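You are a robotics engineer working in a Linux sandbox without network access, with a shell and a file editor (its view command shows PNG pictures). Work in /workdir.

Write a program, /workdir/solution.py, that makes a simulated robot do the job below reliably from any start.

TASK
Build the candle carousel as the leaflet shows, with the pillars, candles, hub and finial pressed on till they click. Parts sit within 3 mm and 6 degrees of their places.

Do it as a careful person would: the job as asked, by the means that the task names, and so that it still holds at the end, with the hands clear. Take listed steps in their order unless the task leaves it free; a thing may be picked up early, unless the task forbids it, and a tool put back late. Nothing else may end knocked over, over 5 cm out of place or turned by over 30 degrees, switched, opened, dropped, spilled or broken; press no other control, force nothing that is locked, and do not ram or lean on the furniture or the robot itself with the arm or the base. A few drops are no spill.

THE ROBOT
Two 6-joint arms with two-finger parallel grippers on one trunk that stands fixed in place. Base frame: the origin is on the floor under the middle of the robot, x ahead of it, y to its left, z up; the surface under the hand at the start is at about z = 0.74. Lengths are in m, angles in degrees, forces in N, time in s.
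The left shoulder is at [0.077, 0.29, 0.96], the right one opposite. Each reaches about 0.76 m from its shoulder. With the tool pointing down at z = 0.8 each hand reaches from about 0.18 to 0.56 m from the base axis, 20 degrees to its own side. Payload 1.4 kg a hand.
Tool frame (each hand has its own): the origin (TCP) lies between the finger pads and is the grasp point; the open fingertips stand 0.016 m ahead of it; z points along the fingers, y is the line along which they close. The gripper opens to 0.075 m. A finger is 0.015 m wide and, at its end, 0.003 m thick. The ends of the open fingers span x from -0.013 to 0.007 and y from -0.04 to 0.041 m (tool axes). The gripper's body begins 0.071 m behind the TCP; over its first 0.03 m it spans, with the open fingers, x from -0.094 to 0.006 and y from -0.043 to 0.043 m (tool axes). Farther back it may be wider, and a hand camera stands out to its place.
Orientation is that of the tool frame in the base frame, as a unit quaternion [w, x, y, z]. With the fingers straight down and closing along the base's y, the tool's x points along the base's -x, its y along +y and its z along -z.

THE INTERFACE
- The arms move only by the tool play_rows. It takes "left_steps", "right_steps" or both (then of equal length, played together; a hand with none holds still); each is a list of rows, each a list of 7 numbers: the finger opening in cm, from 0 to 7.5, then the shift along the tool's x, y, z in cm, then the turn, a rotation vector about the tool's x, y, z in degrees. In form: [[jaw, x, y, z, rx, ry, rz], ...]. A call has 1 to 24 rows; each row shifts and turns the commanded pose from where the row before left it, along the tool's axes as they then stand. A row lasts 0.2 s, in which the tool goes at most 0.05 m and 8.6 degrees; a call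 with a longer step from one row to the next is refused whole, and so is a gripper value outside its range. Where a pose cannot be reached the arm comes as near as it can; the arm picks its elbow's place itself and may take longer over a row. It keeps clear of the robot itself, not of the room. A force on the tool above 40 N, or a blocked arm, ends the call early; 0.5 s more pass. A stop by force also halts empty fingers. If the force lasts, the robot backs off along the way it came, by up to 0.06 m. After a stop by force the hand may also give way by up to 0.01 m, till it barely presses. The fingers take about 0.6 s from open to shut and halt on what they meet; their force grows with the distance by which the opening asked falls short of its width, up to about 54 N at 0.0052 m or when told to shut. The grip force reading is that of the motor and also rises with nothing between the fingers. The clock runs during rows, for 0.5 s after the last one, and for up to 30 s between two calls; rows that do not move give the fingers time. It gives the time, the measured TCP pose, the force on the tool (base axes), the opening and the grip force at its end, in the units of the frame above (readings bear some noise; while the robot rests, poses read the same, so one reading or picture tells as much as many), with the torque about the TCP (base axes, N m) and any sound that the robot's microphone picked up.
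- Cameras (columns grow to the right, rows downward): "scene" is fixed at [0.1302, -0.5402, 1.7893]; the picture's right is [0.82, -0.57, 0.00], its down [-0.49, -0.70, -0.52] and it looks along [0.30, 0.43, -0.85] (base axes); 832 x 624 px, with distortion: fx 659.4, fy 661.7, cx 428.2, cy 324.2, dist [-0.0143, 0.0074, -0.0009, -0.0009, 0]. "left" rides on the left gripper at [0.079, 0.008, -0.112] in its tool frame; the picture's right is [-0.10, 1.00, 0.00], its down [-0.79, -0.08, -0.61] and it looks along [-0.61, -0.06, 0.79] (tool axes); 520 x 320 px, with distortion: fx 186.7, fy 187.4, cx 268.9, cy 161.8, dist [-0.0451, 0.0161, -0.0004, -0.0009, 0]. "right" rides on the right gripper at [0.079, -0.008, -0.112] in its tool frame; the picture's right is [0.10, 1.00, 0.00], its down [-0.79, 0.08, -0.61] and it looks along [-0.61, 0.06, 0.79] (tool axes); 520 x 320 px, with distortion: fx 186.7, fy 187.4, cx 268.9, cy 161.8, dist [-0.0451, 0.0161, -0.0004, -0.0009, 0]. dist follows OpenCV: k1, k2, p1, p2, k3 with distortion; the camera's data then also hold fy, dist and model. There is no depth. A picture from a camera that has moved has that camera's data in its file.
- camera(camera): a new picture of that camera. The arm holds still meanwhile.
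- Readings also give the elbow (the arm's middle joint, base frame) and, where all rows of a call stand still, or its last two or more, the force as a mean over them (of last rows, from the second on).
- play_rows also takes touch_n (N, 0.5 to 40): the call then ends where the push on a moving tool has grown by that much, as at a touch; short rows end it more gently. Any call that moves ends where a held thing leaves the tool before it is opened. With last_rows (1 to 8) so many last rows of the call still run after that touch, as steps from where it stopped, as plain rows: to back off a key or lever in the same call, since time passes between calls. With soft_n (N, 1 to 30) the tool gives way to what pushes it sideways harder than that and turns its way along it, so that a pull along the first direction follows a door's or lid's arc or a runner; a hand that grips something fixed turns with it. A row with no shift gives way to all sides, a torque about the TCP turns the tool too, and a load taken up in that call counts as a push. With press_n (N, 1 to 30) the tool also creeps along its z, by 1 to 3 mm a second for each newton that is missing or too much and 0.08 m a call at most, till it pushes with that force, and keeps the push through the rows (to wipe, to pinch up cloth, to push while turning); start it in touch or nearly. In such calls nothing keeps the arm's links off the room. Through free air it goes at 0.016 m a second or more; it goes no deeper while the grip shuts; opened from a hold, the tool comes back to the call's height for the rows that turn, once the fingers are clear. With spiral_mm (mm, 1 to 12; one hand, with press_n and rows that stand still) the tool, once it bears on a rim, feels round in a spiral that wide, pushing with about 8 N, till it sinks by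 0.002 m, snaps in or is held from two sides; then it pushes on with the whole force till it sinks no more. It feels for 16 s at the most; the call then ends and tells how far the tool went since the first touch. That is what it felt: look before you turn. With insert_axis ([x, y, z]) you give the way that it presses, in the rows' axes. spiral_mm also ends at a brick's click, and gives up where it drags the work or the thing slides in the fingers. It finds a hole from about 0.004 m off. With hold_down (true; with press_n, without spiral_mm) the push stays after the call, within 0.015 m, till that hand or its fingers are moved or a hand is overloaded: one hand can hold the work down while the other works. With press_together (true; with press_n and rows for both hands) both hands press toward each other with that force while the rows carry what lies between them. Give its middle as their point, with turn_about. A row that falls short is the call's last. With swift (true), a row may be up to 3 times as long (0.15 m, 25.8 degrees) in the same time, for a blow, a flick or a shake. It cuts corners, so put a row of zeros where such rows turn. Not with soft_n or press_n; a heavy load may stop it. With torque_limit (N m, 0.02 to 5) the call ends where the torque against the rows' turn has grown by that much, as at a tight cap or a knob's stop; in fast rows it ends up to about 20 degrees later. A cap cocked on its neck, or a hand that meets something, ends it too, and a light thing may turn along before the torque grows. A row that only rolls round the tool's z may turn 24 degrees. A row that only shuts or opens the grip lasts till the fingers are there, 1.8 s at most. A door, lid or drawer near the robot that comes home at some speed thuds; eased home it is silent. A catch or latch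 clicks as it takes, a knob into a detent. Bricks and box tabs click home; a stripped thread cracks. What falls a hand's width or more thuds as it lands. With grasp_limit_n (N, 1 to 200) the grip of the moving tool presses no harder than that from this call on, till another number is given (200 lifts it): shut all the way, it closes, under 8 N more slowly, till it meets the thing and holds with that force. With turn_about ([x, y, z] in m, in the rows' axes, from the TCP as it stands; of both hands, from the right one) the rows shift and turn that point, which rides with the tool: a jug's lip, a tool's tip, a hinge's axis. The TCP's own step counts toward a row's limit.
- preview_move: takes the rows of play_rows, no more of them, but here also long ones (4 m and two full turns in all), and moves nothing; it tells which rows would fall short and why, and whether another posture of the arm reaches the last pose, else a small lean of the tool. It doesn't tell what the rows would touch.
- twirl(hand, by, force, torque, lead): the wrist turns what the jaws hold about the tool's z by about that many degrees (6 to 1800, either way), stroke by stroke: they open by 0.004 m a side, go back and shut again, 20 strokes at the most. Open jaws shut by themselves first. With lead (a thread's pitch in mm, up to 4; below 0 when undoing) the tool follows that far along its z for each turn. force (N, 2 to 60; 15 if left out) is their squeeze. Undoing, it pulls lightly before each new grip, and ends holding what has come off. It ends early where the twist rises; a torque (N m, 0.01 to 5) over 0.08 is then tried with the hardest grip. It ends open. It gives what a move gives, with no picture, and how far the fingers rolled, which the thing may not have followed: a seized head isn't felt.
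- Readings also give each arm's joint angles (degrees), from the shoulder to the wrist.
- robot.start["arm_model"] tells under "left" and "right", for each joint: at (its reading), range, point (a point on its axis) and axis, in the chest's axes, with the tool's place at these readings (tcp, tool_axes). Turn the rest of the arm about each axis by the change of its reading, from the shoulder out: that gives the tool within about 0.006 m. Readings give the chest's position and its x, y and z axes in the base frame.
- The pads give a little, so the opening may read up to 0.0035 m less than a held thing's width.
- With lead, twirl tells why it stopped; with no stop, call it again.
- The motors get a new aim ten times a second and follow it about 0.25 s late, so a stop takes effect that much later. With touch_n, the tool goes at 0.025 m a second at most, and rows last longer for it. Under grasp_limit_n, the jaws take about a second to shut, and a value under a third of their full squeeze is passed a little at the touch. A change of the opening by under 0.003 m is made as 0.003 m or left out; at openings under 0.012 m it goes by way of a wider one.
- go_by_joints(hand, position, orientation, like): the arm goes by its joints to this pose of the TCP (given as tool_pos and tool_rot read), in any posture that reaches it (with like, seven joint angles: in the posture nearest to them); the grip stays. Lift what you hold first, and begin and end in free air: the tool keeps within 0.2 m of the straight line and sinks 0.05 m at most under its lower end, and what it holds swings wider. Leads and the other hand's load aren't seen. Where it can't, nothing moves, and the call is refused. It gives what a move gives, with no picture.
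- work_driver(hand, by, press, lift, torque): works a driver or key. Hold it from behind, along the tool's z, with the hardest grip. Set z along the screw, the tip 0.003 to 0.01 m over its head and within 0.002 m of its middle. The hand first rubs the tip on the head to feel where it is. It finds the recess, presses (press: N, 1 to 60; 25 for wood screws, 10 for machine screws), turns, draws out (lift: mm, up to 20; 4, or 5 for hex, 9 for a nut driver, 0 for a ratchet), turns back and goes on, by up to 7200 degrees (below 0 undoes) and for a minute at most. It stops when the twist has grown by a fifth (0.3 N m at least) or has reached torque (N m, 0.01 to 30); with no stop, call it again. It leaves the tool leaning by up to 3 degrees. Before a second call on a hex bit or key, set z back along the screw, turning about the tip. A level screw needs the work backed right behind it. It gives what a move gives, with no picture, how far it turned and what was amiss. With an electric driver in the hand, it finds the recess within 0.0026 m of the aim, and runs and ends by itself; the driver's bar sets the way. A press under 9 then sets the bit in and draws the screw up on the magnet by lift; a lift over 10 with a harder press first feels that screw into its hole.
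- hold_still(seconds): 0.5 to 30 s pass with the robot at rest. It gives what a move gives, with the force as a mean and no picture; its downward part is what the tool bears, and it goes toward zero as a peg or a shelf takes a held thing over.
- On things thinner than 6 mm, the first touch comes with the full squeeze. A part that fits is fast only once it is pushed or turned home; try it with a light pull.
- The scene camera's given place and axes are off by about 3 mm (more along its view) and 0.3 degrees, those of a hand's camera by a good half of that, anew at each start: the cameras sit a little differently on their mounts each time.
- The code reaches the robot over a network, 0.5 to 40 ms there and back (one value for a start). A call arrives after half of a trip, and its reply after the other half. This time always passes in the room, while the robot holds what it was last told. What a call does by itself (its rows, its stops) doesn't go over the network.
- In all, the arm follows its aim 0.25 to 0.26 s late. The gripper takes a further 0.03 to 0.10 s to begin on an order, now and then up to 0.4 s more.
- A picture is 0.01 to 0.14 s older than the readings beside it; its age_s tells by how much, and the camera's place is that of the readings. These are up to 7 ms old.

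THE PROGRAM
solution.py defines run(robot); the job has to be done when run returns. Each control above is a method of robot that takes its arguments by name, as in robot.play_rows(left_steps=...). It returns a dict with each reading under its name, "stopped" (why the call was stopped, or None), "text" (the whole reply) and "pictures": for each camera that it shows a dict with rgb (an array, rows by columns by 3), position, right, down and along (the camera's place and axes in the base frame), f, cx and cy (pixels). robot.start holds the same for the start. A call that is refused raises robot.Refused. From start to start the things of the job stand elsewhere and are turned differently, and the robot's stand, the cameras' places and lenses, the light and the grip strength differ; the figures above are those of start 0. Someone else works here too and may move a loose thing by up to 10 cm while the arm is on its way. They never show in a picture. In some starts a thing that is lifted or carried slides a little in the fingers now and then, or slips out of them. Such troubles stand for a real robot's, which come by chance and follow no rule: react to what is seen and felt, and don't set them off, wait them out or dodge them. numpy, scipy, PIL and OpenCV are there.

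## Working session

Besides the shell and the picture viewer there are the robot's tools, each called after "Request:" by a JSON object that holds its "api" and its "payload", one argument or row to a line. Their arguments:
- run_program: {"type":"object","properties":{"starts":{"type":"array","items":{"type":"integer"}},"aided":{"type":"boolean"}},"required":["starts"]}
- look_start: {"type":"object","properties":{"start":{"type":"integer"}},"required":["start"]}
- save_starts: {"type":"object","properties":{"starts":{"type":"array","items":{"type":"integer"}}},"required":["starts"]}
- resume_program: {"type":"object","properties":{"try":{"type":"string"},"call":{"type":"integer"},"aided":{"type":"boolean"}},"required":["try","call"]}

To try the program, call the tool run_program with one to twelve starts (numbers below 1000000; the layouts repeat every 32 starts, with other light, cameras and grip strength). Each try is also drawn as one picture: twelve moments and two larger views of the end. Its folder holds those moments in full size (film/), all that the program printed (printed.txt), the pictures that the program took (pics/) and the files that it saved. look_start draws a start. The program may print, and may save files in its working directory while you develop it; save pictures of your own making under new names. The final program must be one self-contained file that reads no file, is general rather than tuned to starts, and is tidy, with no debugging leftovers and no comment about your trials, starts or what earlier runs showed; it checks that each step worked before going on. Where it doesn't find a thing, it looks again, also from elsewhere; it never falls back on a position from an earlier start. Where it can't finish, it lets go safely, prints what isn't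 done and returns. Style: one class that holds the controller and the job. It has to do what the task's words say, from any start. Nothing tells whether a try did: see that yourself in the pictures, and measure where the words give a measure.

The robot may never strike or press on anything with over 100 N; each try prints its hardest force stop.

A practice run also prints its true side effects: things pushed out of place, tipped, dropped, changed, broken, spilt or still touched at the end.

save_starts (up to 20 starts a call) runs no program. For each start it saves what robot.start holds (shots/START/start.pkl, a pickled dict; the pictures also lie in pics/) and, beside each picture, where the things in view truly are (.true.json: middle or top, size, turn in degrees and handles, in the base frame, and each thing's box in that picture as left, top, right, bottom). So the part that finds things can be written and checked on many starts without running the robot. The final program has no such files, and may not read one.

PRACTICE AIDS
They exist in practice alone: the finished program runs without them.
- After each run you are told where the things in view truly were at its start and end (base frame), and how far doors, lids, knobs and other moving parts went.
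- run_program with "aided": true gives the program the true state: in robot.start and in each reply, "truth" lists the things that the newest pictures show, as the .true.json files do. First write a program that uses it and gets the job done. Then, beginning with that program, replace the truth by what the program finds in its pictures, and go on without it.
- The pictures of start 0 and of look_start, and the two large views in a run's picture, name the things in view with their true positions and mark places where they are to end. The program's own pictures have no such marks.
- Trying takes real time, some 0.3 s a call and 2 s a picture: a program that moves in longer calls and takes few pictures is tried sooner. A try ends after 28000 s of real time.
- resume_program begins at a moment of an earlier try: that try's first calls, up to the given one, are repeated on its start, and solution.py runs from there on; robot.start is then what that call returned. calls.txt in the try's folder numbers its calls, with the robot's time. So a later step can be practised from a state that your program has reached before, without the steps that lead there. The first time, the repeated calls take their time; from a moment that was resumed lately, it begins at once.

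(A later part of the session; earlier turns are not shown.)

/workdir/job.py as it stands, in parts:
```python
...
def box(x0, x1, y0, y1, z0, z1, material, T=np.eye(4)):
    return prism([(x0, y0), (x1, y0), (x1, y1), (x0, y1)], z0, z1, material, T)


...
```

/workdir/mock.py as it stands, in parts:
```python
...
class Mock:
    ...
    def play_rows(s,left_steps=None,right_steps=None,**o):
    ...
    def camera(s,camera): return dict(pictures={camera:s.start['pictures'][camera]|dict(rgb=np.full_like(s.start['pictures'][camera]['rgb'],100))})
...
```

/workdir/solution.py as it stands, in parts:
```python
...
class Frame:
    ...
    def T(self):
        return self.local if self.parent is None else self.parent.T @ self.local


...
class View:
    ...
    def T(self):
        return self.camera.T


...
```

```bash
cd /workdir && cat > t_pics.py <<'E'
import sys,glob,cv2,numpy as np
run,cols,scale=sys.argv[1],int(sys.argv[2]),float(sys.argv[3])
ims=[]
for a in sys.argv[4:]:
    n,*box=a.split(':')
    f=glob.glob(f'/workdir/runs/{run}/pics/{int(n):03d}_*.png')[0]
    im=cv2.imread(f)
    if box:
        x,y,w,h=map(int,box[0].split(',')); im=im[y:y+h,x:x+w]
    im=cv2.resize(im,(int(520*scale),int(320*scale)),interpolation=cv2.INTER_CUBIC if box else cv2.INTER_AREA)
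    cv2.putText(im,f.split('/')[-1][:-4],(4,14),0,0.5,(0,255,255),1); ims.append(im)
while len(ims)%cols: ims.append(0*ims[0])
cv2.imwrite('/workdir/v/m.png',np.vstack([np.hstack(ims[i:i+cols]) for i in range(0,len(ims),cols)]))
E
python3 t_pics.py 080_start116 3 1 349 365 387 406 411 413 421 425 427 435 440 455; awk '$2>1000' runs/080_start116/calls.txt | awk '{d=$2-p; p=$2; if($4=="hold_still") printf "\n%s:%s H ",$1,$2; else if (d>3.5 && d<5.6 && $4=="play_rows") printf "P"; else if($4=="camera") printf "c"; else printf "."}' | tail -75
```

```text
...PPP..c
565:1021.5 H c..c.c.....PPP..c
583:1055.8 H c..c.c......P..c
600:1081.2 H c..c.c.....PPP..c
618:1116.2 H c.c.c..PPP..c
632:1146.7 H c..c.c....PPP..c
649:1179.9 H c.c.c..PPP..c
663:1209.8 H c..c.c......PPP..c
682:1244.3 H c.c.c..PPP..c
696:1275.1 H c.c.c..PPP..c
710:1305.2 H c..c.c..PPP..c
725:1338.6 H c..c.c..PPP..c
740:1371.6 H c.c.c...PPP..c
755:1403.1 H c..c.c....PPP..c
772:1436.8 H c..c.c.....PPP..c
790:1470.0 H c..c.c......PPP..c
809:1505.0 H c..c.c.......PP..c
828:1534.7 H c..c.c..PPP..c
843:1566.4 H c..c.c.PPP..c
857:1597.0 H c..c.c......PPP..c
876:1632.0 H c..c.c...P..c
890:1654.3 H c..c.c.....PPP..c
908:1688.4 H c.c.c..PPP..c
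922:1717.9 H c..c.c.......PPP..c
942:1752.8 H c..c.c..PPP..c
957:1785.4 H c..c.c..PPP..c
972:1817.4 H c..c.c......PPP..c
991:1851.7 H c..c.c.......PPP..c
1011:1887.8 H c..c.c..PPP..c
1026:1920.6 H c..c.c..PPP..c
1041:1953.0 H c.c.c...PPP..c
1056:1983.9 H c..Pc
1062:1997.1 H c.P.c
1068:2012.0 H c...Pc.c.c.c.cPc.c.cP.Pc.c
1095:2064.0 H c.Pc.cPPc.Pc.c.c.cPcPPcPc
1121:2121.3 H c.P.c
1127:2132.5 H c..Pc
1133:2152.8 H c..c.c......cPcc....c
1155:2186.0 H c..c.c........c..cc.c.........PP..c
1191:2233.0 H c...P.c.c..P...c.PccPc.............PP..c
1232:2294.3 H c.c.c......P..c..cc.c............P..c
1270:2340.1 H cPc.c.......P...c..cc.c..........PP..c
1309:2387.3 H c..Pc.c.......c.cc....c
1333:2442.7 H c...P.c.c....cPcc.c..............c...............c
1384:2495.4 H c.Pc.c.....cPcc.c........PPP..c
1416:2541.2 H c.Pc.c..P..c.Pcc.c...........c
1447:2577.1 H cPc.c....P..c.Pcc.c............c
1480:2616.2 H c.c.c...cPcc.c................c
1512:2649.3 H c.c.c..........c.cc.c.............cc............c
1562:2698.7 H c..c.P.c
1571:2717.6 H c.P.c.c.........cPcc.c.............c
1608:2758.4 H c.c.c.........cPcc.c.............c
1643:2797.6 H cPPc.c...c..cc....c
1663:2826.7 H c.c.c...c.cc.c...........PP..c
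1694:2865.9 H c..cP.Pc
1703:2882.8 H cPTraceback (most recent call last):
  File "/workdir/t_pics.py", line 6, in <module>
    f=glob.glob(f'/workdir/runs/{run}/pics/{int(n):03d}_*.png')[0]
      ~~~~~~~~~~~~~~~~~~~~~~~~~~~~~~~~~~~~~~~~~~~~~~~~~~~~~~~~~^^^
IndexError: list index out of range
```

View /workdir/v/m.png

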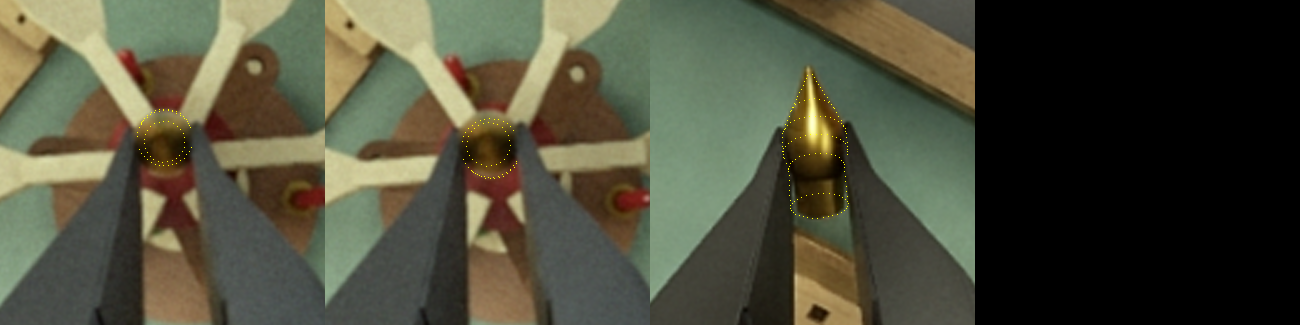

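```bash
cd /workdir && ls runs/080_start116/pics | grep png | sed 's/.png//' | sort -n | awk -F_ '$1>335 && $1<470' | tr '\n' ' '; ls runs/080_start117/pics | grep png | sort -n | tail -4
```

```text
344_right 346_scene 352_left 354_left 360_left 364_left 365_scene 367_left 381_scene 382_left 398_left 400_scene 403_left 405_left 414_left 418_left 419_scene 421_left 440_left 443_scene 446_left 448_left 456_left 458_scene 460_left 462_left 1003_scene.png
1006_left.png
1010_right.png
1012_scene.png
```

```bash
cd /workdir && cat > t_pics.py <<'E'
"""t_pics.py RUN cols scale call[:x,y,w,h] ... : the program's pictures by number in calls.txt"""
import sys,glob,cv2,numpy as np
run,cols,scale=sys.argv[1],int(sys.argv[2]),float(sys.argv[3])
files=sorted((f for f in glob.glob(f'/workdir/runs/{run}/pics/*.png') if '/000_' not in f),key=lambda f:int(f.split('/')[-1].split('_')[0]))
cams=[l.split() for l in open(f'/workdir/runs/{run}/calls.txt') if 'camera' in l]
assert len(files)==len(cams),(len(files),len(cams))
ims=[]
for a in sys.argv[4:]:
    n,*box=a.split(':')
    k=int(n) if int(n)<0 else min(range(len(cams)),key=lambda i:abs(int(cams[i][0])-int(n))); f=files[k]
    im=cv2.imread(f)
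    if box:
        x,y,w,h=map(int,box[0].split(',')); im=im[y:y+h,x:x+w]
    im=cv2.resize(im,(int(520*scale),int(320*scale)),interpolation=cv2.INTER_CUBIC if box else cv2.INTER_AREA)
    cv2.putText(im,'c%s %ss %s'%(cams[k][0],cams[k][1],f.split('_')[-1][:-4]),(4,14),0,0.5,(0,255,255),1); ims.append(im)
while len(ims)%cols: ims.append(0*ims[0])
cv2.imwrite('/workdir/v/m.png',np.vstack([np.hstack(ims[i:i+cols]) for i in range(0,len(ims),cols)]))
E
python3 t_pics.py 080_start116 3 1 349 365 387 406 411 413 421 425 427 435 440 455
```

```text
(no output)
```

View /workdir/v/m.png

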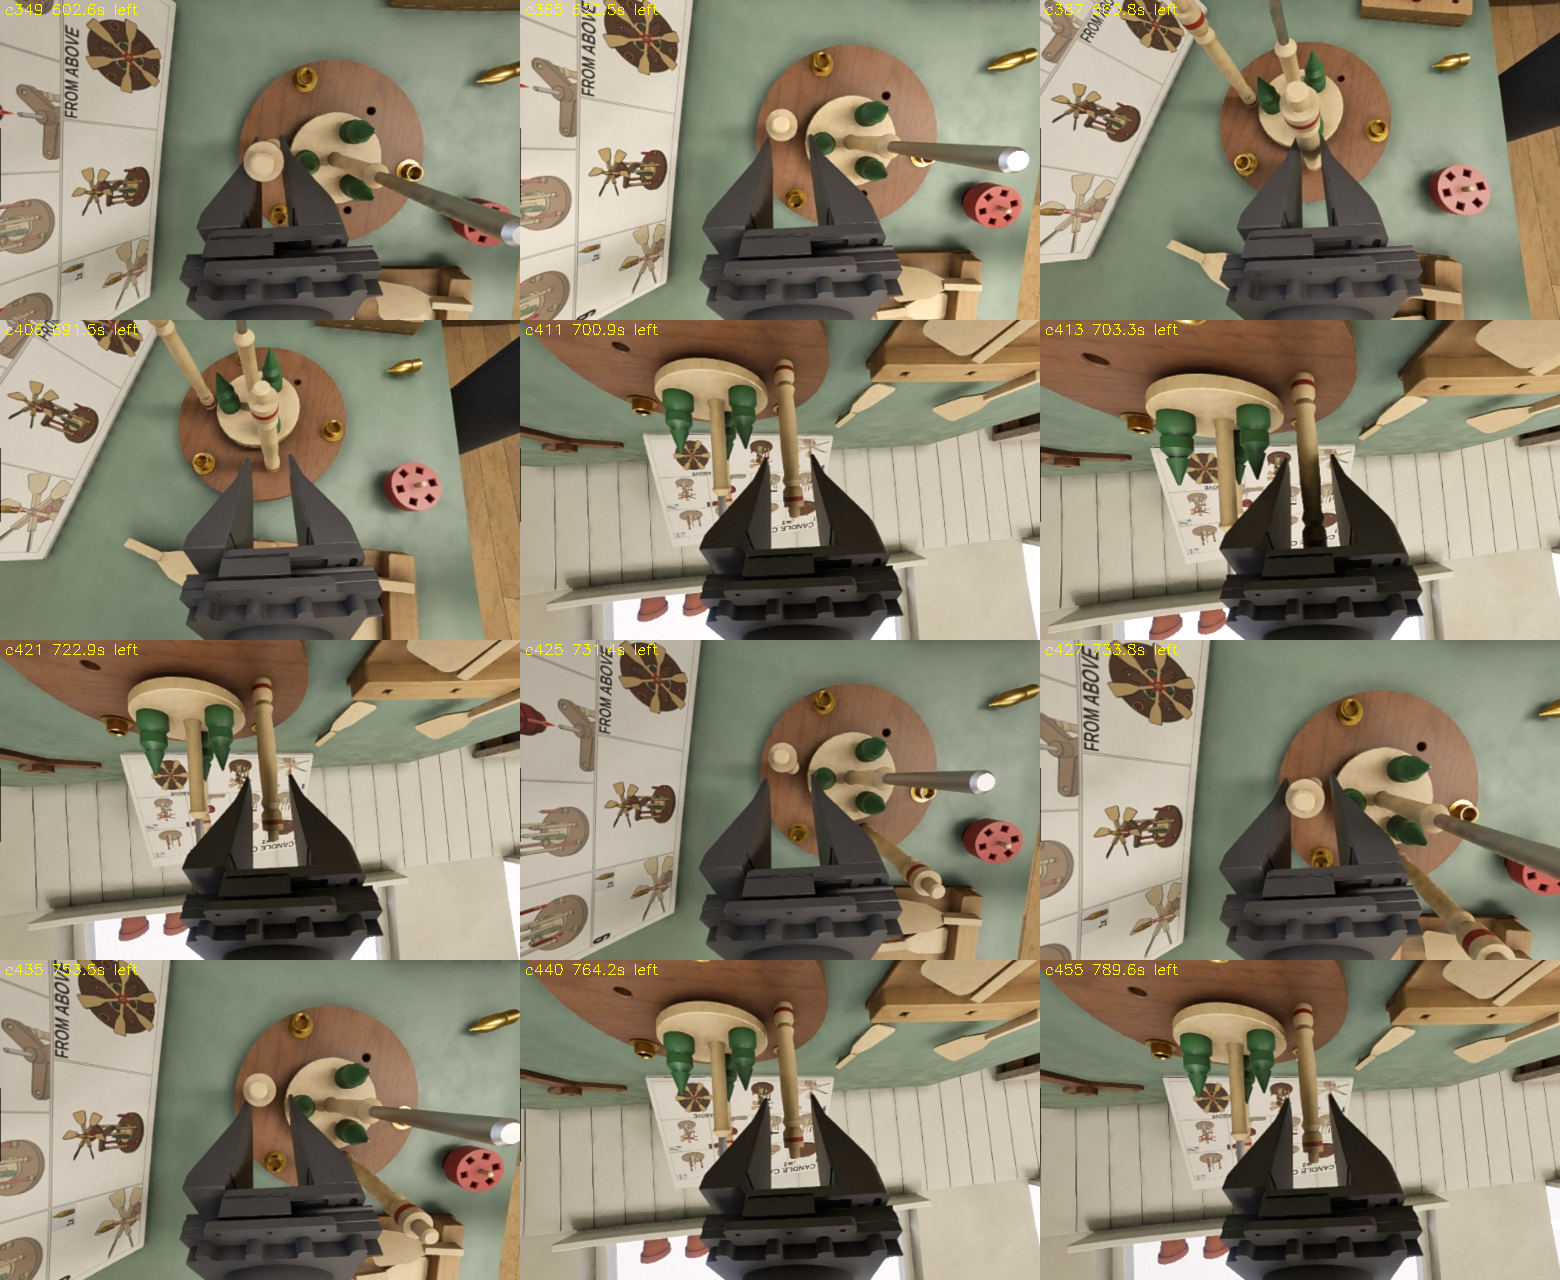

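```bash
cd /workdir && ls -d runs/*_start{20,52,84,212,244,276,308} 2>/dev/null; for d in runs/071_start212 runs/070_start212 $(ls -d runs/07*_start{244,276,308} 2>/dev/null); do echo == $d; grep -E "MOVE pillar|REPRESS|push 1[0-9]|push 2[0-9]|heard|home|TROUBLE" $d/log.txt | awk '/MOVE pillar/{f=1} f' | head -24 | cut -c1-190; done
```

```text
runs/070_start212
runs/071_start212
runs/078_start308
== runs/071_start212
[217]    MOVE pillar left cost 1.1 from [413.8 -10.9 749.3] to ('base', array([586.2, 172.6, 746.2])) grip [ 0.  0. 85.] [-0.5  0.  -0.9]    [0. 1. 0.]
[254]    home [-0.2  0.3  2.6] [-0.1  0.5 -0.1] soft 6.2
[258]    push 13 [ 0.4 -0.2  1.6] 0
[263]  play l 22 {'firm': True} at [587.5 173.9 836.1] w 15.6 heard: snap
[263]    push 17 [ 0.6  1.  -0.6] 1
[265]    MOVE pillar left cost 0.5 from [ 404.1 -114.2  749.2] to ('base', array([489.3, 254.3, 746.6])) grip [ 0.  0. 85.] [ 0.8  0.  -0.6]    [0. 1. 0.]
[310]    home [1.2 0.8 1.8] [0.1 0.2 0.3] soft 6.7
[314]    push 13 [ 0.9  0.8 -0.2] 0
[319]  play l 22 {'firm': True} at [488.8 255.6 832.9] w 15.6 heard: snap
[319]    push 17 [-0.2 -0.  -1.5] 1
[321]    MOVE pillar left cost 0.5 from [409.1 -62.8 749. ] to ('base', array([467.8, 129.3, 746.8])) grip [ 0.  0. 85.] [ 0.8  0.  -0.6]    [0. 1. 0.]
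[361]    home [ 1.1 -0.8  2. ] [-0.4 -0.6  0.2] soft 6.6
[366]    push 13 [ 1.4  0.6 -0.2] 0
[370]    push 17 [ 0.8 -0.2 -0.4] 0
[376]  play l 23 {'firm': True} at [465.9 130.1 833. ] w 15.6 heard: snap
[376]    push 21 [-0.9  1.1 -1.5] 1
[418]    home [ 1.  -0.3  0.7] [0.2 0.2 0.3] soft 4.9
[423]  play l 21 {'firm': True} at [576.1 264.  804.7] w 12.5 heard: snap
[423]    push 16 [ 0.1  1.9 -0.5] 1
[465]    home [ 0.  -1.   1.8] [ 0.1 -0.   0. ] soft 5.2
[470]  play l 21 {'firm': True} at [547.2  93.2 805.7] w 12.5 heard: snap
[470]    push 16 [ 1.   0.6 -1.6] 1
[512]    home [ 0.5 -0.7  2.5] [ 0.   0.  -0.1] soft 4.7
[517]    push 16 [0.5 0.7 0.3] 0
== runs/070_start212
[223]    MOVE pillar left cost 1.0 from [ 404.2 -113.7  749. ] to ('base', array([586.2, 172.7, 746.2])) grip [ 0.  0. 85.] [-0.5  0.  -0.9]    [0. 1. 0.]
[285]    home [-0.6  0.4  2. ] [-0.   0.3  0.1] soft 6.2
[289]    push 13 [ 0.3 -0.9  1.3] 0
[294]  play l 22 {'firm': True} at [586.5 171.4 836.4] w 15.6 heard: snap
[294]    push 17 [-0.3 -1.4  0. ] 1
[296]    MOVE pillar left cost 0.5 from [409.1 -62.3 748.8] to ('base', array([488.8, 253.9, 746.6])) grip [ 0.  0. 85.] [ 0.8  0.  -0.6]    [0. 1. 0.]
[337]    home [ 1.4 -0.2  3.4] [-0.2 -0.4 -0.2] soft 6.7
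[341]    push 13 [ 1.   0.1 -1.7] 0
[346]    push 17 [ 1.  -1.  -1.8] 0
[351]  play l 23 {'firm': True} at [487.7 255.7 832.8] w 15.6 heard: snap
[351]    push 21 [-0.5  1.2 -3.2] 1
[354]    MOVE pillar left cost 0.5 from [413.9 -10.9 748.9] to ('base', array([467.2, 129.1, 746.8])) grip [ 0.  0. 85.] [ 0.8  0.  -0.6]    [0. 1. 0.]
[387]    home [ 1.6 -0.5  2.2] [-0.4 -0.7  0.3] soft 6.6
[391]    push 13 [ 1.4  0.3 -0.4] 0
[396]    push 17 [ 1.1  0.2 -0.4] 0
[401]  play l 23 {'firm': True} at [466.1 128.7 833.3] w 15.6 heard: snap
[401]    push 21 [-0.4  0.1 -1.7] 1
[440]    home [ 0.6 -0.1  1.2] [ 0.2 -0.   0.1] soft 4.9
[445]  play l 21 {'firm': True} at [574.7 261.6 806.7] w 12.5 heard: snap
[445]    push 16 [ 0.1 -0.2 -1.2] 1
[496]    home [ 0.9 -0.4  2.9] [-0.1 -0.2  0.1] soft 5.1
[501]  play l 21 {'firm': True} at [544.   92.9 803.5] w 12.5 heard: snap
[501]    push 16 [ 0.   0.6 -4. ] 1
[541]    home [ 0.7 -0.   2.5] [ 0.2 -0.  -0.1] soft 4.7
== runs/078_start308
[218]    MOVE pillar left cost 1.0 from [413.7 -28.2 749.6] to ('base', array([586.5, 156. , 747.7])) grip [ 0.  0. 85.] [-0.5  0.  -0.9]    [0. 1. 0.]
[260]    home [-0.2 -0.7  1.8] [-0.3  0.6 -0.2] soft 6.2
[264]    push 13 [ 0.5 -0.1  1.2] 0
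[269]  play l 22 {'firm': True} at [586.  154.2 837.5] w 15.7 heard: snap
[269]    push 17 [-0.5 -0.7 -0.5] 1
[271]    MOVE pillar left cost 0.4 from [408.9 -80.2 749.7] to ('base', array([489.1, 237.3, 747.4])) grip [ 0.  0. 85.] [ 0.8  0.  -0.6]    [0. 1. 0.]
[309]    home [ 1.6 -0.8  0.4] [0.1 0.1 0. ] soft 6.6
[314]    push 13 [ 1.5 -0.3  0.8] 0
[318]  play l 22 {'firm': True} at [488.1 239.5 833.1] w 15.7 heard: snap
[318]    push 17 [ 0.2  1.5 -0.7] 1
[321]    MOVE pillar left cost 0.5 from [ 403.4 -132.   749.6] to ('base', array([467.2, 112.4, 747.7])) grip [ 0.  0. 85.] [ 0.8  0.  -0.6]    [0. 1. 0.]
[354]    home [ 1.7 -1.1  1.5] [-0.1 -0.5  0.1] soft 6.6
[358]    push 13 [1.5 0.3 0.1] 0
[363]    push 17 [ 0.9 -0.4  0.1] 0
[368]  play l 23 {'firm': True} at [465.9 112.4 834.6] w 15.7 heard: snap
[368]    push 21 [-0.9  0.4 -1.3] 1
[408]    home [ 0.2 -0.4  2.3] [ 0.2 -0.2  0.1] soft 4.9
[412]  play l 21 {'firm': True} at [575.8 244.  807.6] w 12.6 heard: snap
[412]    push 16 [ 1.2 -0.4 -1.4] 1
[448]    home [ 0.6 -0.2  2.6] [-0.1 -0.2 -0. ] soft 5.2
[453]  play l 21 {'firm': True} at [545.5  76.7 807. ] w 12.6 heard: snap
[453]    push 16 [ 0.3  0.6 -2.6] 1
[492]    home [ 0.7 -0.1  1.2] [ 0.   0.1 -0.1] soft 3.6
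[497]  play l 21 {'firm': True} at [416.5 189.  805.8] w 12.6 heard: snap
```

```bash
cd /workdir && grep -n "def straining" -A14 src/*.py; grep -n "def softness" -A8 src/*.py; grep -n "MOST_LEAD" src/*.py; grep -n "def cheapest" -A22 src/h_plan.py; grep -n "def station" -A16 src/h_plan.py; grep -n "def rate" -A48 src/*.py; sed -n 135,187p src/e2_grips.py
```

```text
src/a2_kinematics.py:91:def straining(arm, tool, point, force):
src/a2_kinematics.py-92-    """The commands under which the soft arm, its tool truly at this pose, bears straight down at a point."""
src/a2_kinematics.py-93-    points, axes, _ = linkage(arm, joints_for(arm, tool)[0])
src/a2_kinematics.py-94-    torques = np.multiply.outer(force, np.cross(point - points, axes)[:, 2])
src/a2_kinematics.py-95-    return linkage(arm, joints_for(arm, reading_for(arm, tool))[0] + torques * GIVE)[2]
src/a2_kinematics.py-96-
src/a2_kinematics.py-97-
src/a2_kinematics.py-98-def softness(arm, q):
src/a2_kinematics.py-99-    """How far the command has to lead the tool for each newton that it bears down with."""
src/a2_kinematics.py-100-    points, axes, T = linkage(arm, q)
src/a2_kinematics.py-101-    return np.cross(T[..., None, :3, 3] - points, axes)[..., 2] ** 2 @ GIVE
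src/a2_kinematics.py-102-
src/a2_kinematics.py-103-
src/a2_kinematics.py-104-def tool_pose(reply, name):
src/a2_kinematics.py-105-    return pose(reply[name + "_tool_pos"], Rotation.from_quat(np.roll(reply[name + "_tool_rot"], -1)).as_matrix())
src/a2_kinematics.py:98:def softness(arm, q):
src/a2_kinematics.py-99-    """How far the command has to lead the tool for each newton that it bears down with."""
src/a2_kinematics.py-100-    points, axes, T = linkage(arm, q)
src/a2_kinematics.py-101-    return np.cross(T[..., None, :3, 3] - points, axes)[..., 2] ** 2 @ GIVE
src/a2_kinematics.py-102-
src/a2_kinematics.py-103-
src/a2_kinematics.py-104-def tool_pose(reply, name):
src/a2_kinematics.py-105-    return pose(reply[name + "_tool_pos"], Rotation.from_quat(np.roll(reply[name + "_tool_rot"], -1)).as_matrix())
src/f_control.py:5:MOST_LEAD = 0.228                    # of the command over the tool, beyond which the arm counts as blocked
src/i_job.py:216:        for force in np.minimum(forces, min(28, MOST_LEAD / softness(arm, arm.joints))):
111:    def cheapest(self, part, start, stations, remaining):
112-        """The best move of a part to one of the stations, given what remains to be done from each."""
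113-        best, (extra, after) = Move(), grip_table(part.kind)
114-        for station, rest in zip(stations, remaining):
115-            costs = start.costs + extra + station.costs[:, after] + rest
116-            a, k = np.unravel_index(costs.argmin(), costs.shape)
117-            best = min(best, Move(costs[a, k], part, self.arms[a], GRIPS[part.kind][k], inv(part.T) @ start.tools[a, k],
118-                                  station.place, station.turn))
119-        return best
120-
121-    def plan(self, part, count, goals):
122-        """The first move of the cheapest way to bring a part to a goal, by way of at most two of so many stops."""
123-        start, (extra, after) = self.station(part, self.spot(part)), grip_table(part.kind)
124-        if np.isinf(start.costs).all():
125-            return Move()
126-        wanted = np.array([np.isin(np.arange(len(after)), after if count else after[np.isfinite(costs)])
127-                           for costs in start.costs])
128-        goals = [self.station(part, *goal, wanted) for goal in goals]
129-        stops, onward = [self.station(part, *stop) for stop in self.stops(part, count)] if count else [], []
130-        seating = np.min([goal.costs[:, after] + goal.penalty for goal in goals], 0)
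131-        for _ in range(2):
132-            onward = [(stop.costs + extra + seating).min() + stop.penalty for stop in stops]
133-            seating = np.min([seating] + [stop.costs[:, after] + cost for stop, cost in zip(stops, onward)], 0)
45:    def station(self, part, place, penalty=0.0, turn=0.0, wanted=None, solids=None):
46-        """Rate the wanted grips (by arm) on a part at a place, with the rotor turned so far."""
47-        holds = np.array([grip.hold for grip in GRIPS[part.kind]])
48-        wanted = np.ones((len(self.arms), len(holds)), bool) if wanted is None else wanted
49-        wanted = wanted & [place.host is None or not grip.askew for grip in GRIPS[part.kind]]
50-        T, solids = self.turning(turn) @ place.T, solids or self.solids(part, turn=turn)
51-        tools = (T @ spin(KEYED.get(part.kind, ALL_ROUND)))[:, None] @ holds
52-        costs = np.full((len(self.arms), *tools.shape[:2]), np.inf)
53-        for arm, cost, chosen in zip(self.arms, costs, wanted):
54-            cost[:, chosen] = self.rate(arm, tools[:, chosen], JAWS[part.kind], solids, place, [(part.shape, T)])
55-        return Station(place, turn, penalty, costs.min(1), tools[costs.argmin(1), np.arange(len(holds))])
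56-
57-    def grip_cost(self, part, T, solids):
58-        """The cost of the best grip on a part in this pose among these solids."""
59-        return (self.station(part, Place(None, T), solids=solids).costs + grip_table(part.kind)[0]).min()
60-
61-    def spot(self, part):
src/h_plan.py:3:    def rate(self, arm, tools, jaw, solids, place=None, own=(), ease=0, rise=HOVER):
src/h_plan.py-4-        """The cost of each tool pose (for a part at some place), come to from above or behind; infinite if impossible.
src/h_plan.py-5-
src/h_plan.py-6-        Setbacks narrow the margins, and so does `ease`, for a pose that was rated before and has only changed a little.
src/h_plan.py-7-        """
src/h_plan.py-8-        ease += min(self.setbacks, 4) / 6
src/h_plan.py-9-        least_slack, least_room = max(2 - 2 * ease, -0.5) * DEG, (0.5 - 1.5 * ease) * MM
src/h_plan.py-10-        rise += place.depth + ROD_OVER_PEGS * (place in self.seats["yoke"]) if place else 0
src/h_plan.py-11-        fussiness = (place.depth > 0) + place.clicks if place else 0
src/h_plan.py-12-        costs, flat = np.full(tools.shape[:-2], np.inf), tools.reshape(-1, 4, 4)
src/h_plan.py-13-        lowest = (flat[:, 2, :3] @ HAND_BALLS[:, :3].T + flat[:, 2, 3:] - HAND_BALLS[:, 3]).min(1)
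src/h_plan.py-14-        chosen = np.flatnonzero((lowest > TABLE_Z) & (joints_for(arm, flat)[1] > -4 * DEG))
src/h_plan.py-15-        if len(chosen):
src/h_plan.py-16-            both = np.stack([flat[chosen], backed(flat[chosen]), raised(flat[chosen], rise)])
src/h_plan.py-17-            slack = leeway(arm, both).min(0)
src/h_plan.py-18-            chosen, both, slack = chosen[slack > least_slack], both[:, slack > least_slack], slack[slack > least_slack]
src/h_plan.py-19-        if len(chosen):
src/h_plan.py-20-            q, balls = joints_for(arm, both)[0], hand_balls(jaw)
src/h_plan.py-21-            centres, radii = body_balls(arm, q[0], balls)
src/h_plan.py-22-            room, roofed = clearance(centres, radii, solids + list(own), 0.5), np.zeros(len(chosen))
src/h_plan.py-23-            for postures in q[1:]:
src/h_plan.py-24-                clear = room > least_room
src/h_plan.py-25-                room[clear] = np.minimum(room[clear], clearance(*body_balls(arm, postures[clear], balls), solids, 0.5))
src/h_plan.py-26-            for shutting in (jaw - JAW_PLAY / 2, jaw - JAW_PLAY) if jaw >= JAW_PLAY else ():
src/h_plan.py-27-                clear = room > least_room
src/h_plan.py-28-                fingers = body_balls(arm, q[0, clear], finger_pair(shutting))
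src/h_plan.py-29-                room[clear] = np.minimum(room[clear], clearance(*fingers, solids, 0.5))
src/h_plan.py-30-            for back in (10 * MM, 22 * MM):
src/h_plan.py-31-                clear = room > least_room
src/h_plan.py-32-                withdrawn = centres[clear] - back * both[0, clear, None, :3, 2]
src/h_plan.py-33-                room[clear] = np.minimum(room[clear], clearance(withdrawn, radii, solids + list(own), 0.5))
src/h_plan.py-34-            roofed[room > least_room] = clearance(centres[room > least_room] + 0.11 * Z, radii, solids) < 0
src/h_plan.py-35-            wrist = np.abs(q[0, :, 4] - math.pi / 2) / (70 * DEG)
src/h_plan.py-36-            cost = 2 * np.exp(-slack / (6 * DEG)) + 3 * np.exp(-room / (3 * MM)) + 2 * wrist ** 4 + 2 * roofed
src/h_plan.py-37-            cost += fussiness * np.maximum(softness(arm, q[0]) / MM - 6, 0) / 3.5
src/h_plan.py-38-            for failure in self.failures:
src/h_plan.py-39-                apart = (both[0] - failure)[:, :3]
src/h_plan.py-40-                close = np.linalg.norm(apart[..., 3], axis=1) < 15 * MM
src/h_plan.py-41-                cost += 3 * (close & (np.linalg.norm(apart, axis=(1, 2)) < 0.35))
src/h_plan.py-42-            costs.reshape(-1)[chosen] = np.where(room > least_room, cost, np.inf)
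src/h_plan.py-43-        return costs
src/h_plan.py-44-
src/h_plan.py-45-    def station(self, part, place, penalty=0.0, turn=0.0, wanted=None, solids=None):
src/h_plan.py-46-        """Rate the wanted grips (by arm) on a part at a place, with the rotor turned so far."""
src/h_plan.py-47-        holds = np.array([grip.hold for grip in GRIPS[part.kind]])
src/h_plan.py-48-        wanted = np.ones((len(self.arms), len(holds)), bool) if wanted is None else wanted
src/h_plan.py-49-        wanted = wanted & [place.host is None or not grip.askew for grip in GRIPS[part.kind]]
src/h_plan.py-50-        T, solids = self.turning(turn) @ place.T, solids or self.solids(part, turn=turn)
src/h_plan.py-51-        tools = (T @ spin(KEYED.get(part.kind, ALL_ROUND)))[:, None] @ holds
         "tree": ("turntable", list(spin(THIRDS) @ spots(TREE_SPOTS[:1], 24.2)), 8.3 * MM, 1),
         "pillar": ("base", spots(PILLAR_SPOTS, 6.6), 8.8 * MM, 13),
         "candle": ("base", spots(CUP_SPOTS, 19), 12 * MM, 16),
         "yoke": ("base", spots([(0, 0)], 147.3), 9.8 * MM, 0),
         "hub": ("turntable", spots([(0, 0)], 186.5), 11.8 * MM, 15),
         "vane": ("hub", list(spin(SIXTHS) @ spots([(18.9, 0)], 29.2)), 12 * MM, 2.5),
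         "finial": ("hub", spots([(0, 0)], 29.2), 11.5 * MM, 14)}
SUNK, PROUD = 4.5 * MM, 2.2 * MM     # how deep a part is surely in its hole, and how high surely not home
# In pressings that a part which has clicked is taken to have had; pillars come loose soonest.
TRUST = {"pillar": 0.1, "candle": 4.5, "hub": 3.5, "finial": 3.5}
POKED = {"tree": "tree", "vane": "vane", "finial": "vane"}     # by what the rotor is turned for each kind of part
# In the host's frame: the radius and height at which a fingertip pokes, and its lead at the start and at the touch.
POKES = {"tree": (38 * MM, 37 * MM, 55 * DEG, 28 * DEG), "vane": (50 * MM, 27 * MM, 28 * DEG, 11 * DEG)}
# Points at which the parts can be pinched, in mm, and how much it matters there that the jaws come square.
HANDLES = {"vane": [(22, 0, 5.4, 4), (7, 0, 5.4, 14), (66, 0, 5.4, 10)], "hub": [(0, 0, 20, 4)],
           "yoke": [(*polar(73, a + 90 * DEG, 5), 4) for a in THIRDS], "turntable": [(0, 0, 100, 4), (0, 0, 170, 4)],
           "tree": [(0, 0, 15, 8), (0, 0, 30, 4), (0, 0, 37, 6)], "pillar": [(0, 0, z, 4) for z in (25, 75, 125)],
           "candle": [(0, 0, 20, 4), (0, 0, 50, 4)], "finial": [(0, 0, 7, 12), (0, 0, 20, 5)]}
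# The room that the finished carousel takes up.
OUTLINE = make_shape(lathe([(0, 115), (92, 106), (92, 88), (172, 88), (172, 28), (214, 28), (214, 130), (240, 130)],
                           DARK), [], 20)
SOCKET_DEPTHS = {"pillar": 8.5 * MM, "tree": 8.6 * MM, "candle": 13 * MM, "turntable": 23 * MM, "vane": 12 * MM}
# Roll and pitch in which a part can be set down on the table, with a penalty.
STANDS = {"turntable": [(0, 25, 3)], "tree": [(0, 97.5, 1)], "pillar": [(0, 90, 3)], "candle": [(0, 0, 1), (0, 90, 3)],
          "yoke": [(0, 0, 0)], "hub": [(0, 0, 0)], "vane": 3 * [(-30, 8, 0)] + [(-10, 5, 2)],
          "finial": [(0, 0, 1), (0, 85, 1)]}
# Stood on its blade, an overturned vane topples right side up; else it may at least be laid down another way round.
TOPPLING = [(-15, 62, 0), (-15, 72, 0.5), (-15, 82, 1), (150, 3, 3)]

# Poses of a pillar that serves as a rake, with its foot at the origin and leaning toward x.
RAKES = pose(R=about(Z, np.array([[-20], [0], [20]]) * DEG) @ about(Y, np.array([20, 32, 44]) * DEG)).reshape(-1, 4, 4)

TIPS = {"vane": -12 * MM * Z}
SEARCH = [polar(1.1 * MM * math.sqrt(k), 2.4 * k) for k in (0, 0, *range(2, 18))]
IN_HAND = np.array([1 * MM, 0.4 * MM, 1 * MM, 1 * DEG, 2.5 * DEG, 1 * DEG])
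SLIDE = np.array([9 * MM, 0, 9 * MM, 0, 20 * DEG, 0])
GUIDED = spread(0.2, 0.1, 0.1, 3)      # the turntable's play under the yoke
FIRM = spread(0.2, 0.15, 0.1, 0.3)
PLAY = {"base": spread(0.7, 0, 0, 0.4), "turntable": spread(0.2, 1.5, 0.1, 3), "tree": spread(0.3, 1.5, 0.1, 1),
        "yoke": spread(0.5, 0.3, 0.3, 0.4), "vane": spread(0.3, 1.5, 0.2, 2), "candle": spread(0.2, 0.5, 0.1, 1),
        "finial": spread(0.2, 1, 0.1, 1)} | dict.fromkeys(("tray", "rack", "block"), spread(2, 0, 0, 1.5))

# Tool poses in which the shut fingertips' lowest point, or a point just within the pads' lower rim, lies at the origin.
AXES = (hand_axes(ALL_ROUND[:, None, None], PITCHES[9:22, None])
        @ about(Z, np.arange(-3, 4) * 30 * DEG)).reshape(-1, 3, 3)
FLAT_AXES = (hand_axes(np.arange(72)[:, None, None] * 5 * DEG, np.array([[80], [85], [90]]) * DEG)
             @ about(Z, np.array([-105, -90, -75, 75, 90, 105]) * DEG)).reshape(-1, 3, 3)
TIP_BALLS = finger_pair(0)[finger_pair(0)[:, 2] > 14 * MM, :3]
TOUCHES = np.array([pose(2 * MM * Z - min(TIP_BALLS @ R.T, key=lambda centre: centre[2]), R)
                    for R in (*AXES, *FLAT_AXES)])
UPWARD = unit(AXES[:, 2] * (1, 0, 1))
PINCHES = np.array([pose(np.zeros(3), AXES) @ pose(((1.3, 0, -16) + UPWARD * (5 - depth, 0, -depth)) * MM)
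                    for depth in (7, 3.5)])
```

```bash
cd /workdir && awk '$2<600' runs/080_start116/calls.txt | awk '{d=$2-p; p=$2; if($4=="hold_still") printf "\n%s:%s H ",$1,$2; else if (d>3.5 && $4=="play_rows") printf "P"; else if($4=="camera") printf "c"; else printf "."}'; echo; grep -n "met something" -B22 -A8 src/f_control.py; cat > exp_r.py <<'E'
import numpy as np
def run(robot):
    print(robot.start['text'][-700:])
    for cam in ('left','scene'):
        r=robot.camera(camera=cam)
        for t in r.get('truth',[]):
            if 'pillar' in str(t) or 'base' in str(t): print(cam,{k:v for k,v in t.items() if k!='box'} if isinstance(t,dict) else t)
E
```

```text
1:1.1 H c
3:9.7 H cPPcP.c.c.cPcPPcPcPcPcP
27:67.1 H c.P.c.c...cP..cP..cP..cP..cPccP...c
63:133.2 H cP..c
69:147.5 H cPP.
74:163.8 H cPc.c.......
87:182.9 H cPc.c......cP.ccPc..............c
121:230.3 H c.Pc.c...cPccPc............c
150:267.5 H cP.Pc.c........c.cc....c
175:308.3 H cPP.c.c...cP.cc.c..............c
208:353.8 H cP.P.c
215:373.9 H cP.P.c.c....
228:397.9 H cP.Pc
234:412.5 H cP.P.c.c.P...c.cc....c
257:455.8 H cP..P.c.c...c.cc....c
279:496.2 H cP.c.c...cP.cc.c................c
313:538.9 H cP..P.c.c.P..c.PPccPc.............c
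309-                away = np.maximum(np.array([travelled, travelled[-1] - travelled]) - 0.06, 0)
310-                needed = (np.minimum(ends - 2 * MM, 0.8 * ends)[:, None] + 0.15 * away).min(0)
311-                if (room >= np.minimum(needed, (14 - batch) * MM)).all():
312-                    tight = max((np.minimum(needed, 28 * MM) - room).max(), 0) / MM
313-                    options.append(((np.diff(travelled) / stride_for(room[1:])).sum() + 2 * tight, q, travelled, room))
314-            if options:
315-                return min(options, key=lambda option: option[0])[1:]
316-        raise Trouble(f"no clear way for the {arm.name} arm")
317-
318-    def travel(self, arm, goal):
319-        """Move to a true pose around whatever stands in the way, slowly where there is little room."""
320-        for _ in range(3):
321-            q, travelled, room = self.route(arm, goal)
322-            stride = np.minimum(stride_for(room), 0.012 + 0.4 * np.minimum(travelled, travelled[-1] - travelled))
323-            clock = np.r_[0, np.cumsum(np.diff(travelled) / np.minimum(stride[1:], stride[:-1]))]
324-            ticks = np.linspace(0, clock[-1], math.ceil(clock[-1] + 0.01) + 1)[1:]
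325-            q = np.stack([np.interp(ticks, clock, column) for column in q.T], 1)
326-            way, pops = [arm.command, *reading_for(arm, linkage(arm, q)[2])], self.pops
327-            followed = self.play(arm, way[1:])
328-            lag = gap(arm.command, arm.hand.anchor)
329-            if self.pops > pops or np.linalg.norm(lag[:3]) > 25 * MM:
330-                self.retrace(arm, np.array(way))
331:                raise Trouble(f"the {arm.name} arm has met something")
332-            if followed:
333-                arm.command = nudged(arm.command, lag * (0.3, 0.3, 0.45, 0.3, 0.3, 0.3))
334-                return
335-            if np.linalg.norm(gap(arm.hand.T, goal) * (1, 1, 1, 0.1, 0.1, 0.1)) < 15 * MM:
336-                return
337-        raise Trouble(f"the {arm.name} arm falls short")
338-
339-    def retrace(self, arm, way):
```

```bash
cd /workdir && cp exp_r.py solution.py && python3 t_pics.py 080_start116 4 0.75 28 31 33 35 39 43 47 51 55 57 58 62 64 68 70 75
```

```text
(no output)
```

Request:
{"api": "resume_program", "payload": {
  "try": "080_start116",
  "call": 403,
  "aided": true
}}

```text
start 116: the program ran to its end; ended at 689 s after 2 calls; force stops 1, the hardest at 40 N; side effects: carousel pillar2 is still touched; picture: runs/081_start116/film.png
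truly, at the start (base frame, m): carousel base middle [0.513, 0.17, 0.756], turned -100.0 degrees; turntable middle [0.323, -0.274, 0.844], turned 156.0 degrees; fir tree middle [0.288, 0.192, 0.771], turned -16.0 degrees; fir tree middle [0.494, -0.012, 0.771], turned -174.0 degrees; fir tree middle [0.601, -0.018, 0.771], turned 168.0 degrees; three-armed yoke middle [0.704, -0.183, 0.752], turned 89.0 degrees; vane middle [0.332, 0.609, 0.747], turned 152.0 degrees; vane middle [0.409, 0.42, 0.755], turned 180.0 degrees; vane middle [0.39, 0.365, 0.767], turned 0.0 degrees; vane middle [0.54, 0.515, 0.767], turned 0.0 degrees; vane middle [0.604, 0.373, 0.747], turned 162.0 degrees; vane middle [0.485, 0.61, 0.747], turned 32.0 degrees; pillar middle [0.412, -0.026, 0.825], turned -96.0 degrees; candle middle [0.358, -0.021, 0.783], turned -96.0 degrees; pillar middle [0.407, -0.078, 0.825], turned -96.0 degrees; candle middle [0.353, -0.073, 0.783], turned -96.0 degrees
truly, at the end (base frame, m): carousel base middle [0.51, 0.174, 0.756], turned -101.0 degrees; turntable middle [0.51, 0.174, 0.844], turned 92.0 degrees; fir tree middle [0.493, 0.203, 0.801], turned 30.0 degrees; fir tree middle [0.544, 0.175, 0.801], turned -39.0 degrees; fir tree middle [0.494, 0.144, 0.801], turned -58.0 degrees; three-armed yoke middle [0.704, -0.183, 0.752], turned 89.0 degrees; vane middle [0.332, 0.609, 0.747], turned 152.0 degrees; vane middle [0.409, 0.42, 0.755], turned 180.0 degrees; vane middle [0.39, 0.365, 0.767], turned 0.0 degrees; vane middle [0.54, 0.515, 0.767], turned 0.0 degrees; vane middle [0.604, 0.373, 0.747], turned 162.0 degrees; vane middle [0.485, 0.61, 0.747], turned 32.0 degrees; pillar middle [0.582, 0.16, 0.823], turned 148.0 degrees; candle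 middle [0.358, -0.021, 0.783], turned -96.0 degrees; pillar middle [0.418, -0.095, 0.825], turned -103.0 degrees; candle middle [0.353, -0.073, 0.783], turned -96.0 degrees
-2.9, -0.7, -0.2]
left_ft_torque: [0.11, -0.01, 0.02]
left_opening: 0.0153
left_finger_force: 53.2
left_joint angles: [-15.0, 45.9, 0.0, 97.4, 39.3, 42.0, 81.3]
left_elbow: [0.2619, 0.354, 1.144]
right_tool_pos: [0.2621, -0.5879, 1.1623]
right_tool_rot: [0.33, 0.427, 0.822, -0.184]
right_ft_force: [0.7, -0.5, 0.2]
right_ft_torque: [-0.04, -0.01, 0.04]
right_opening: 0.0382
right_finger_force: 0.0
right_joint angles: [-54.2, -3.1, 0.0, 72.9, 65.8, 91.6, 0.0]
right_elbow: [0.0629, -0.305, 1.224]
left joints allow a turn about the tool's z of: [210.0, -30.0]
chest position: [0.0001, 0.0, 0.9599]
chest axes: [[1.0, 0.0, 0.0], [0.0, 1.0, 0.0], [0.0, 0.0, 1.0]]
stops so far: 1, the hardest at 40 N
left {'name': 'carousel base', 'centre': [0.51, 0.174, 0.756], 'size': [0.23, 0.23, 0.032], 'yaw': -101.0, 'tilt': 0, 'foot_top_z': [0.74, 0.772]}
left {'name': 'pillar', 'centre': [0.582, 0.16, 0.823], 'size': [0.017, 0.017, 0.15], 'yaw': 148.0, 'tilt': 0, 'foot_top_z': [0.748, 0.898]}
left {'name': 'pillar', 'centre': [0.418, -0.095, 0.825], 'size': [0.017, 0.017, 0.15], 'yaw': -103.0, 'tilt': 16, 'foot_top_z': [0.75, 0.901]}
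scene {'name': 'carousel base', 'centre': [0.51, 0.174, 0.756], 'size': [0.23, 0.23, 0.032], 'yaw': -101.0, 'tilt': 0, 'foot_top_z': [0.74, 0.772]}
scene {'name': 'pillar', 'centre': [0.582, 0.16, 0.823], 'size': [0.017, 0.017, 0.15], 'yaw': 148.0, 'tilt': 0, 'foot_top_z': [0.748, 0.898]}
scene {'name': 'pillar', 'centre': [0.418, -0.095, 0.825], 'size': [0.017, 0.017, 0.15], 'yaw': -103.0, 'tilt': 16, 'foot_top_z': [0.75, 0.901]}
```

View /workdir/v/m.png

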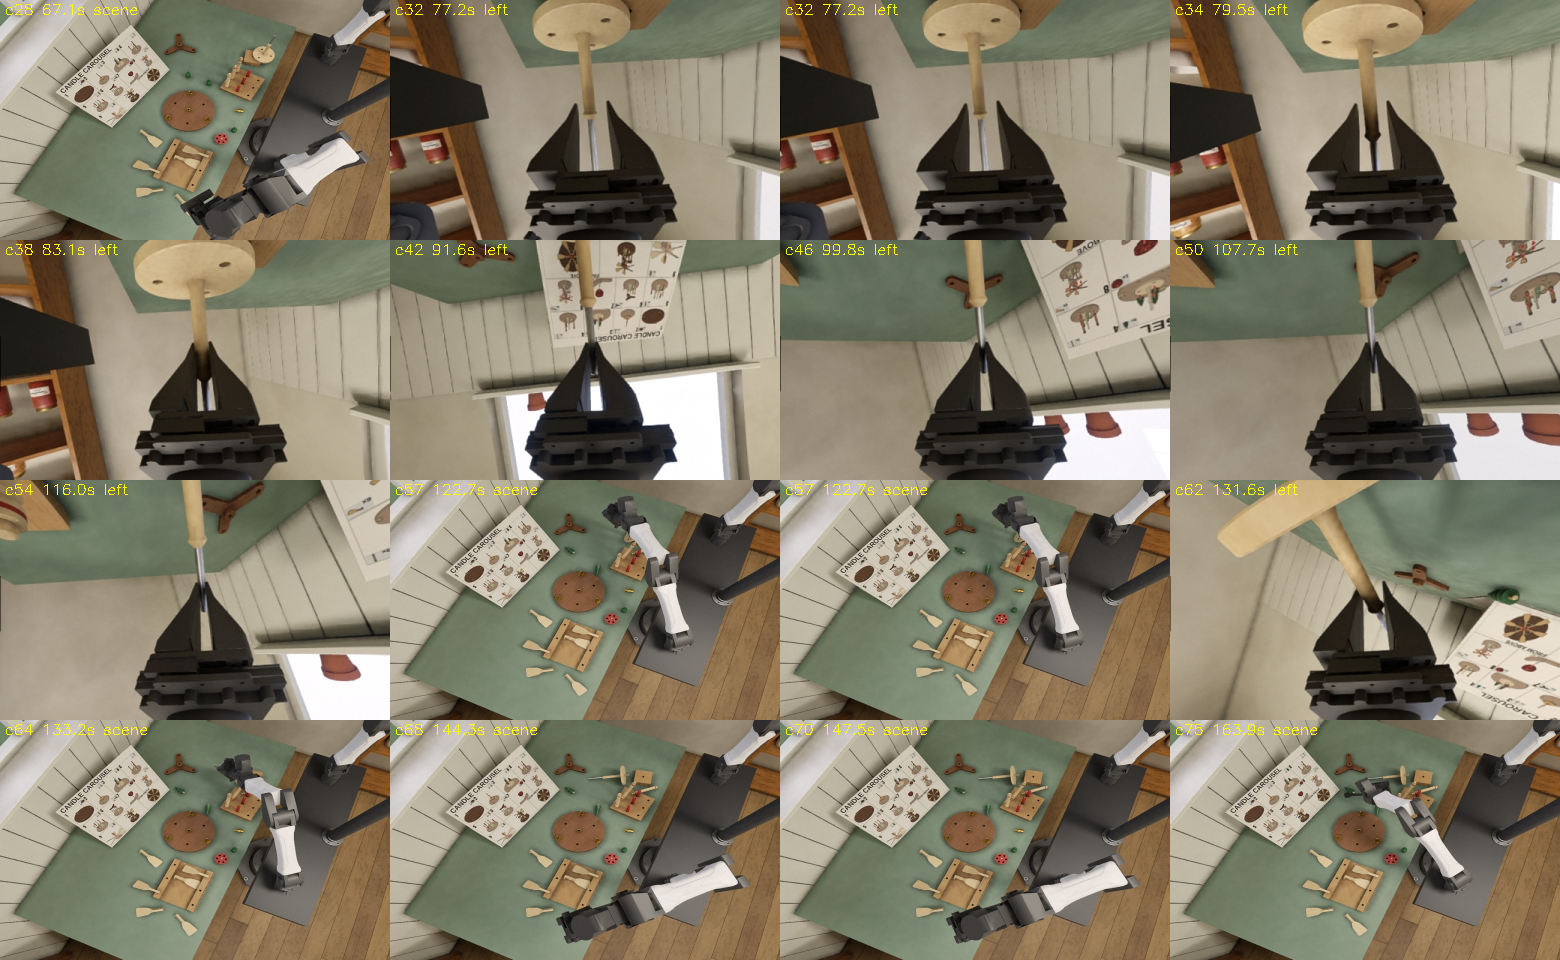

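```bash
cd /workdir && cat > exp_r.py <<'E'
import numpy as np
def run(robot):
    print(robot.start['text'][:420])
    def show(tag):
        for cam in ('left',):
            r=robot.camera(camera=cam)
            for t in r.get('truth',[]):
                if t['name']=='pillar': print(tag,t['centre'],t['tilt'],t['foot_top_z'])
    r=robot.play_rows(left_steps=[[3.2,0,0,0,0,0,0]]*3+[[3.2,0,0,-1,0,0,0]]*4); print([l for l in r['text'].split('\n') if 'heard' in l])
    show('open')
E
cp exp_r.py solution.py
```

```text
(no output)
```

Request:
{"api": "resume_program", "payload": {
  "try": "080_start116",
  "call": 403,
  "aided": true
}}

```text
start 116: the program ran to its end; ended at 691 s after 2 calls; force stops 0; side effects: none; picture: runs/082_start116/film.png
truly, at the start (base frame, m): carousel base middle [0.513, 0.17, 0.756], turned -100.0 degrees; turntable middle [0.323, -0.274, 0.844], turned 156.0 degrees; fir tree middle [0.288, 0.192, 0.771], turned -16.0 degrees; fir tree middle [0.494, -0.012, 0.771], turned -174.0 degrees; fir tree middle [0.601, -0.018, 0.771], turned 168.0 degrees; three-armed yoke middle [0.704, -0.183, 0.752], turned 89.0 degrees; vane middle [0.332, 0.609, 0.747], turned 152.0 degrees; vane middle [0.409, 0.42, 0.755], turned 180.0 degrees; vane middle [0.39, 0.365, 0.767], turned 0.0 degrees; vane middle [0.54, 0.515, 0.767], turned 0.0 degrees; vane middle [0.604, 0.373, 0.747], turned 162.0 degrees; vane middle [0.485, 0.61, 0.747], turned 32.0 degrees; pillar middle [0.412, -0.026, 0.825], turned -96.0 degrees; candle middle [0.358, -0.021, 0.783], turned -96.0 degrees; pillar middle [0.407, -0.078, 0.825], turned -96.0 degrees; candle middle [0.353, -0.073, 0.783], turned -96.0 degrees
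truly, at the end (base frame, m): carousel base middle [0.51, 0.174, 0.756], turned -101.0 degrees; turntable middle [0.51, 0.174, 0.844], turned 92.0 degrees; fir tree middle [0.493, 0.203, 0.801], turned 30.0 degrees; fir tree middle [0.544, 0.175, 0.801], turned -39.0 degrees; fir tree middle [0.494, 0.144, 0.801], turned -58.0 degrees; three-armed yoke middle [0.704, -0.183, 0.752], turned 89.0 degrees; vane middle [0.332, 0.609, 0.747], turned 152.0 degrees; vane middle [0.409, 0.42, 0.755], turned 180.0 degrees; vane middle [0.39, 0.365, 0.767], turned 0.0 degrees; vane middle [0.54, 0.515, 0.767], turned 0.0 degrees; vane middle [0.604, 0.373, 0.747], turned 162.0 degrees; vane middle [0.485, 0.61, 0.747], turned 32.0 degrees; pillar middle [0.582, 0.16, 0.823], turned 148.0 degrees; candle middle [0.358, -0.021, 0.783], turned -96.0 degrees; pillar middle [0.418, -0.095, 0.825], turned -103.0 degrees; candle middle [0.353, -0.073, 0.783], turned -96.0 degrees
t: 689.3
left_tool_pos: [0.477, 0.2536, 0.831]
left_tool_rot: [0.24, 0.687, -0.602, 0.329]
left_ft_force: [-2.9, -0.7, -0.2]
left_ft_torque: [0.11, -0.01, 0.02]
left_opening: 0.0153
left_finger_force: 53.2
left_joint angles: [-15.0, 45.9, 0.0, 97.4, 39.3, 42.0, 81.3]
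left_elbow: [0.2619, 0.354, 1.144]
right_tool_pos: [0.2621, -0.5879, 1.1623]
right_tool_rot: [0.33, 0.427, 0.822, -0.184]
right_ft_force: [0.7, -0.5, 0.
[]
open [0.582, 0.16, 0.823] 0 [0.748, 0.898]
open [0.418, -0.095, 0.825] 16 [0.75, 0.901]
```

```bash
cd /workdir && cat > exp_r.py <<'E'
import numpy as np
from scipy.spatial.transform import Rotation
def run(robot):
    r=robot.start
    R=Rotation.from_quat(np.roll(r['left_tool_rot'],-1)).as_matrix()
    up=R.T@np.array([0,0,1.])
    for k in range(7):
        r=robot.play_rows(left_steps=[[0,*(up*0.5),0,0,0]]*3)
        print(k,np.round(r['left_tool_pos'],4),r['left_ft_force'],r['left_opening'],[l for l in r['text'].split('\n') if 'heard' in l or 'stopped' in l])
        if r['left_tool_pos'][2]>0.86: break
    robot.camera(camera='left')
E
cp exp_r.py solution.py
```

```text
(no output)
```

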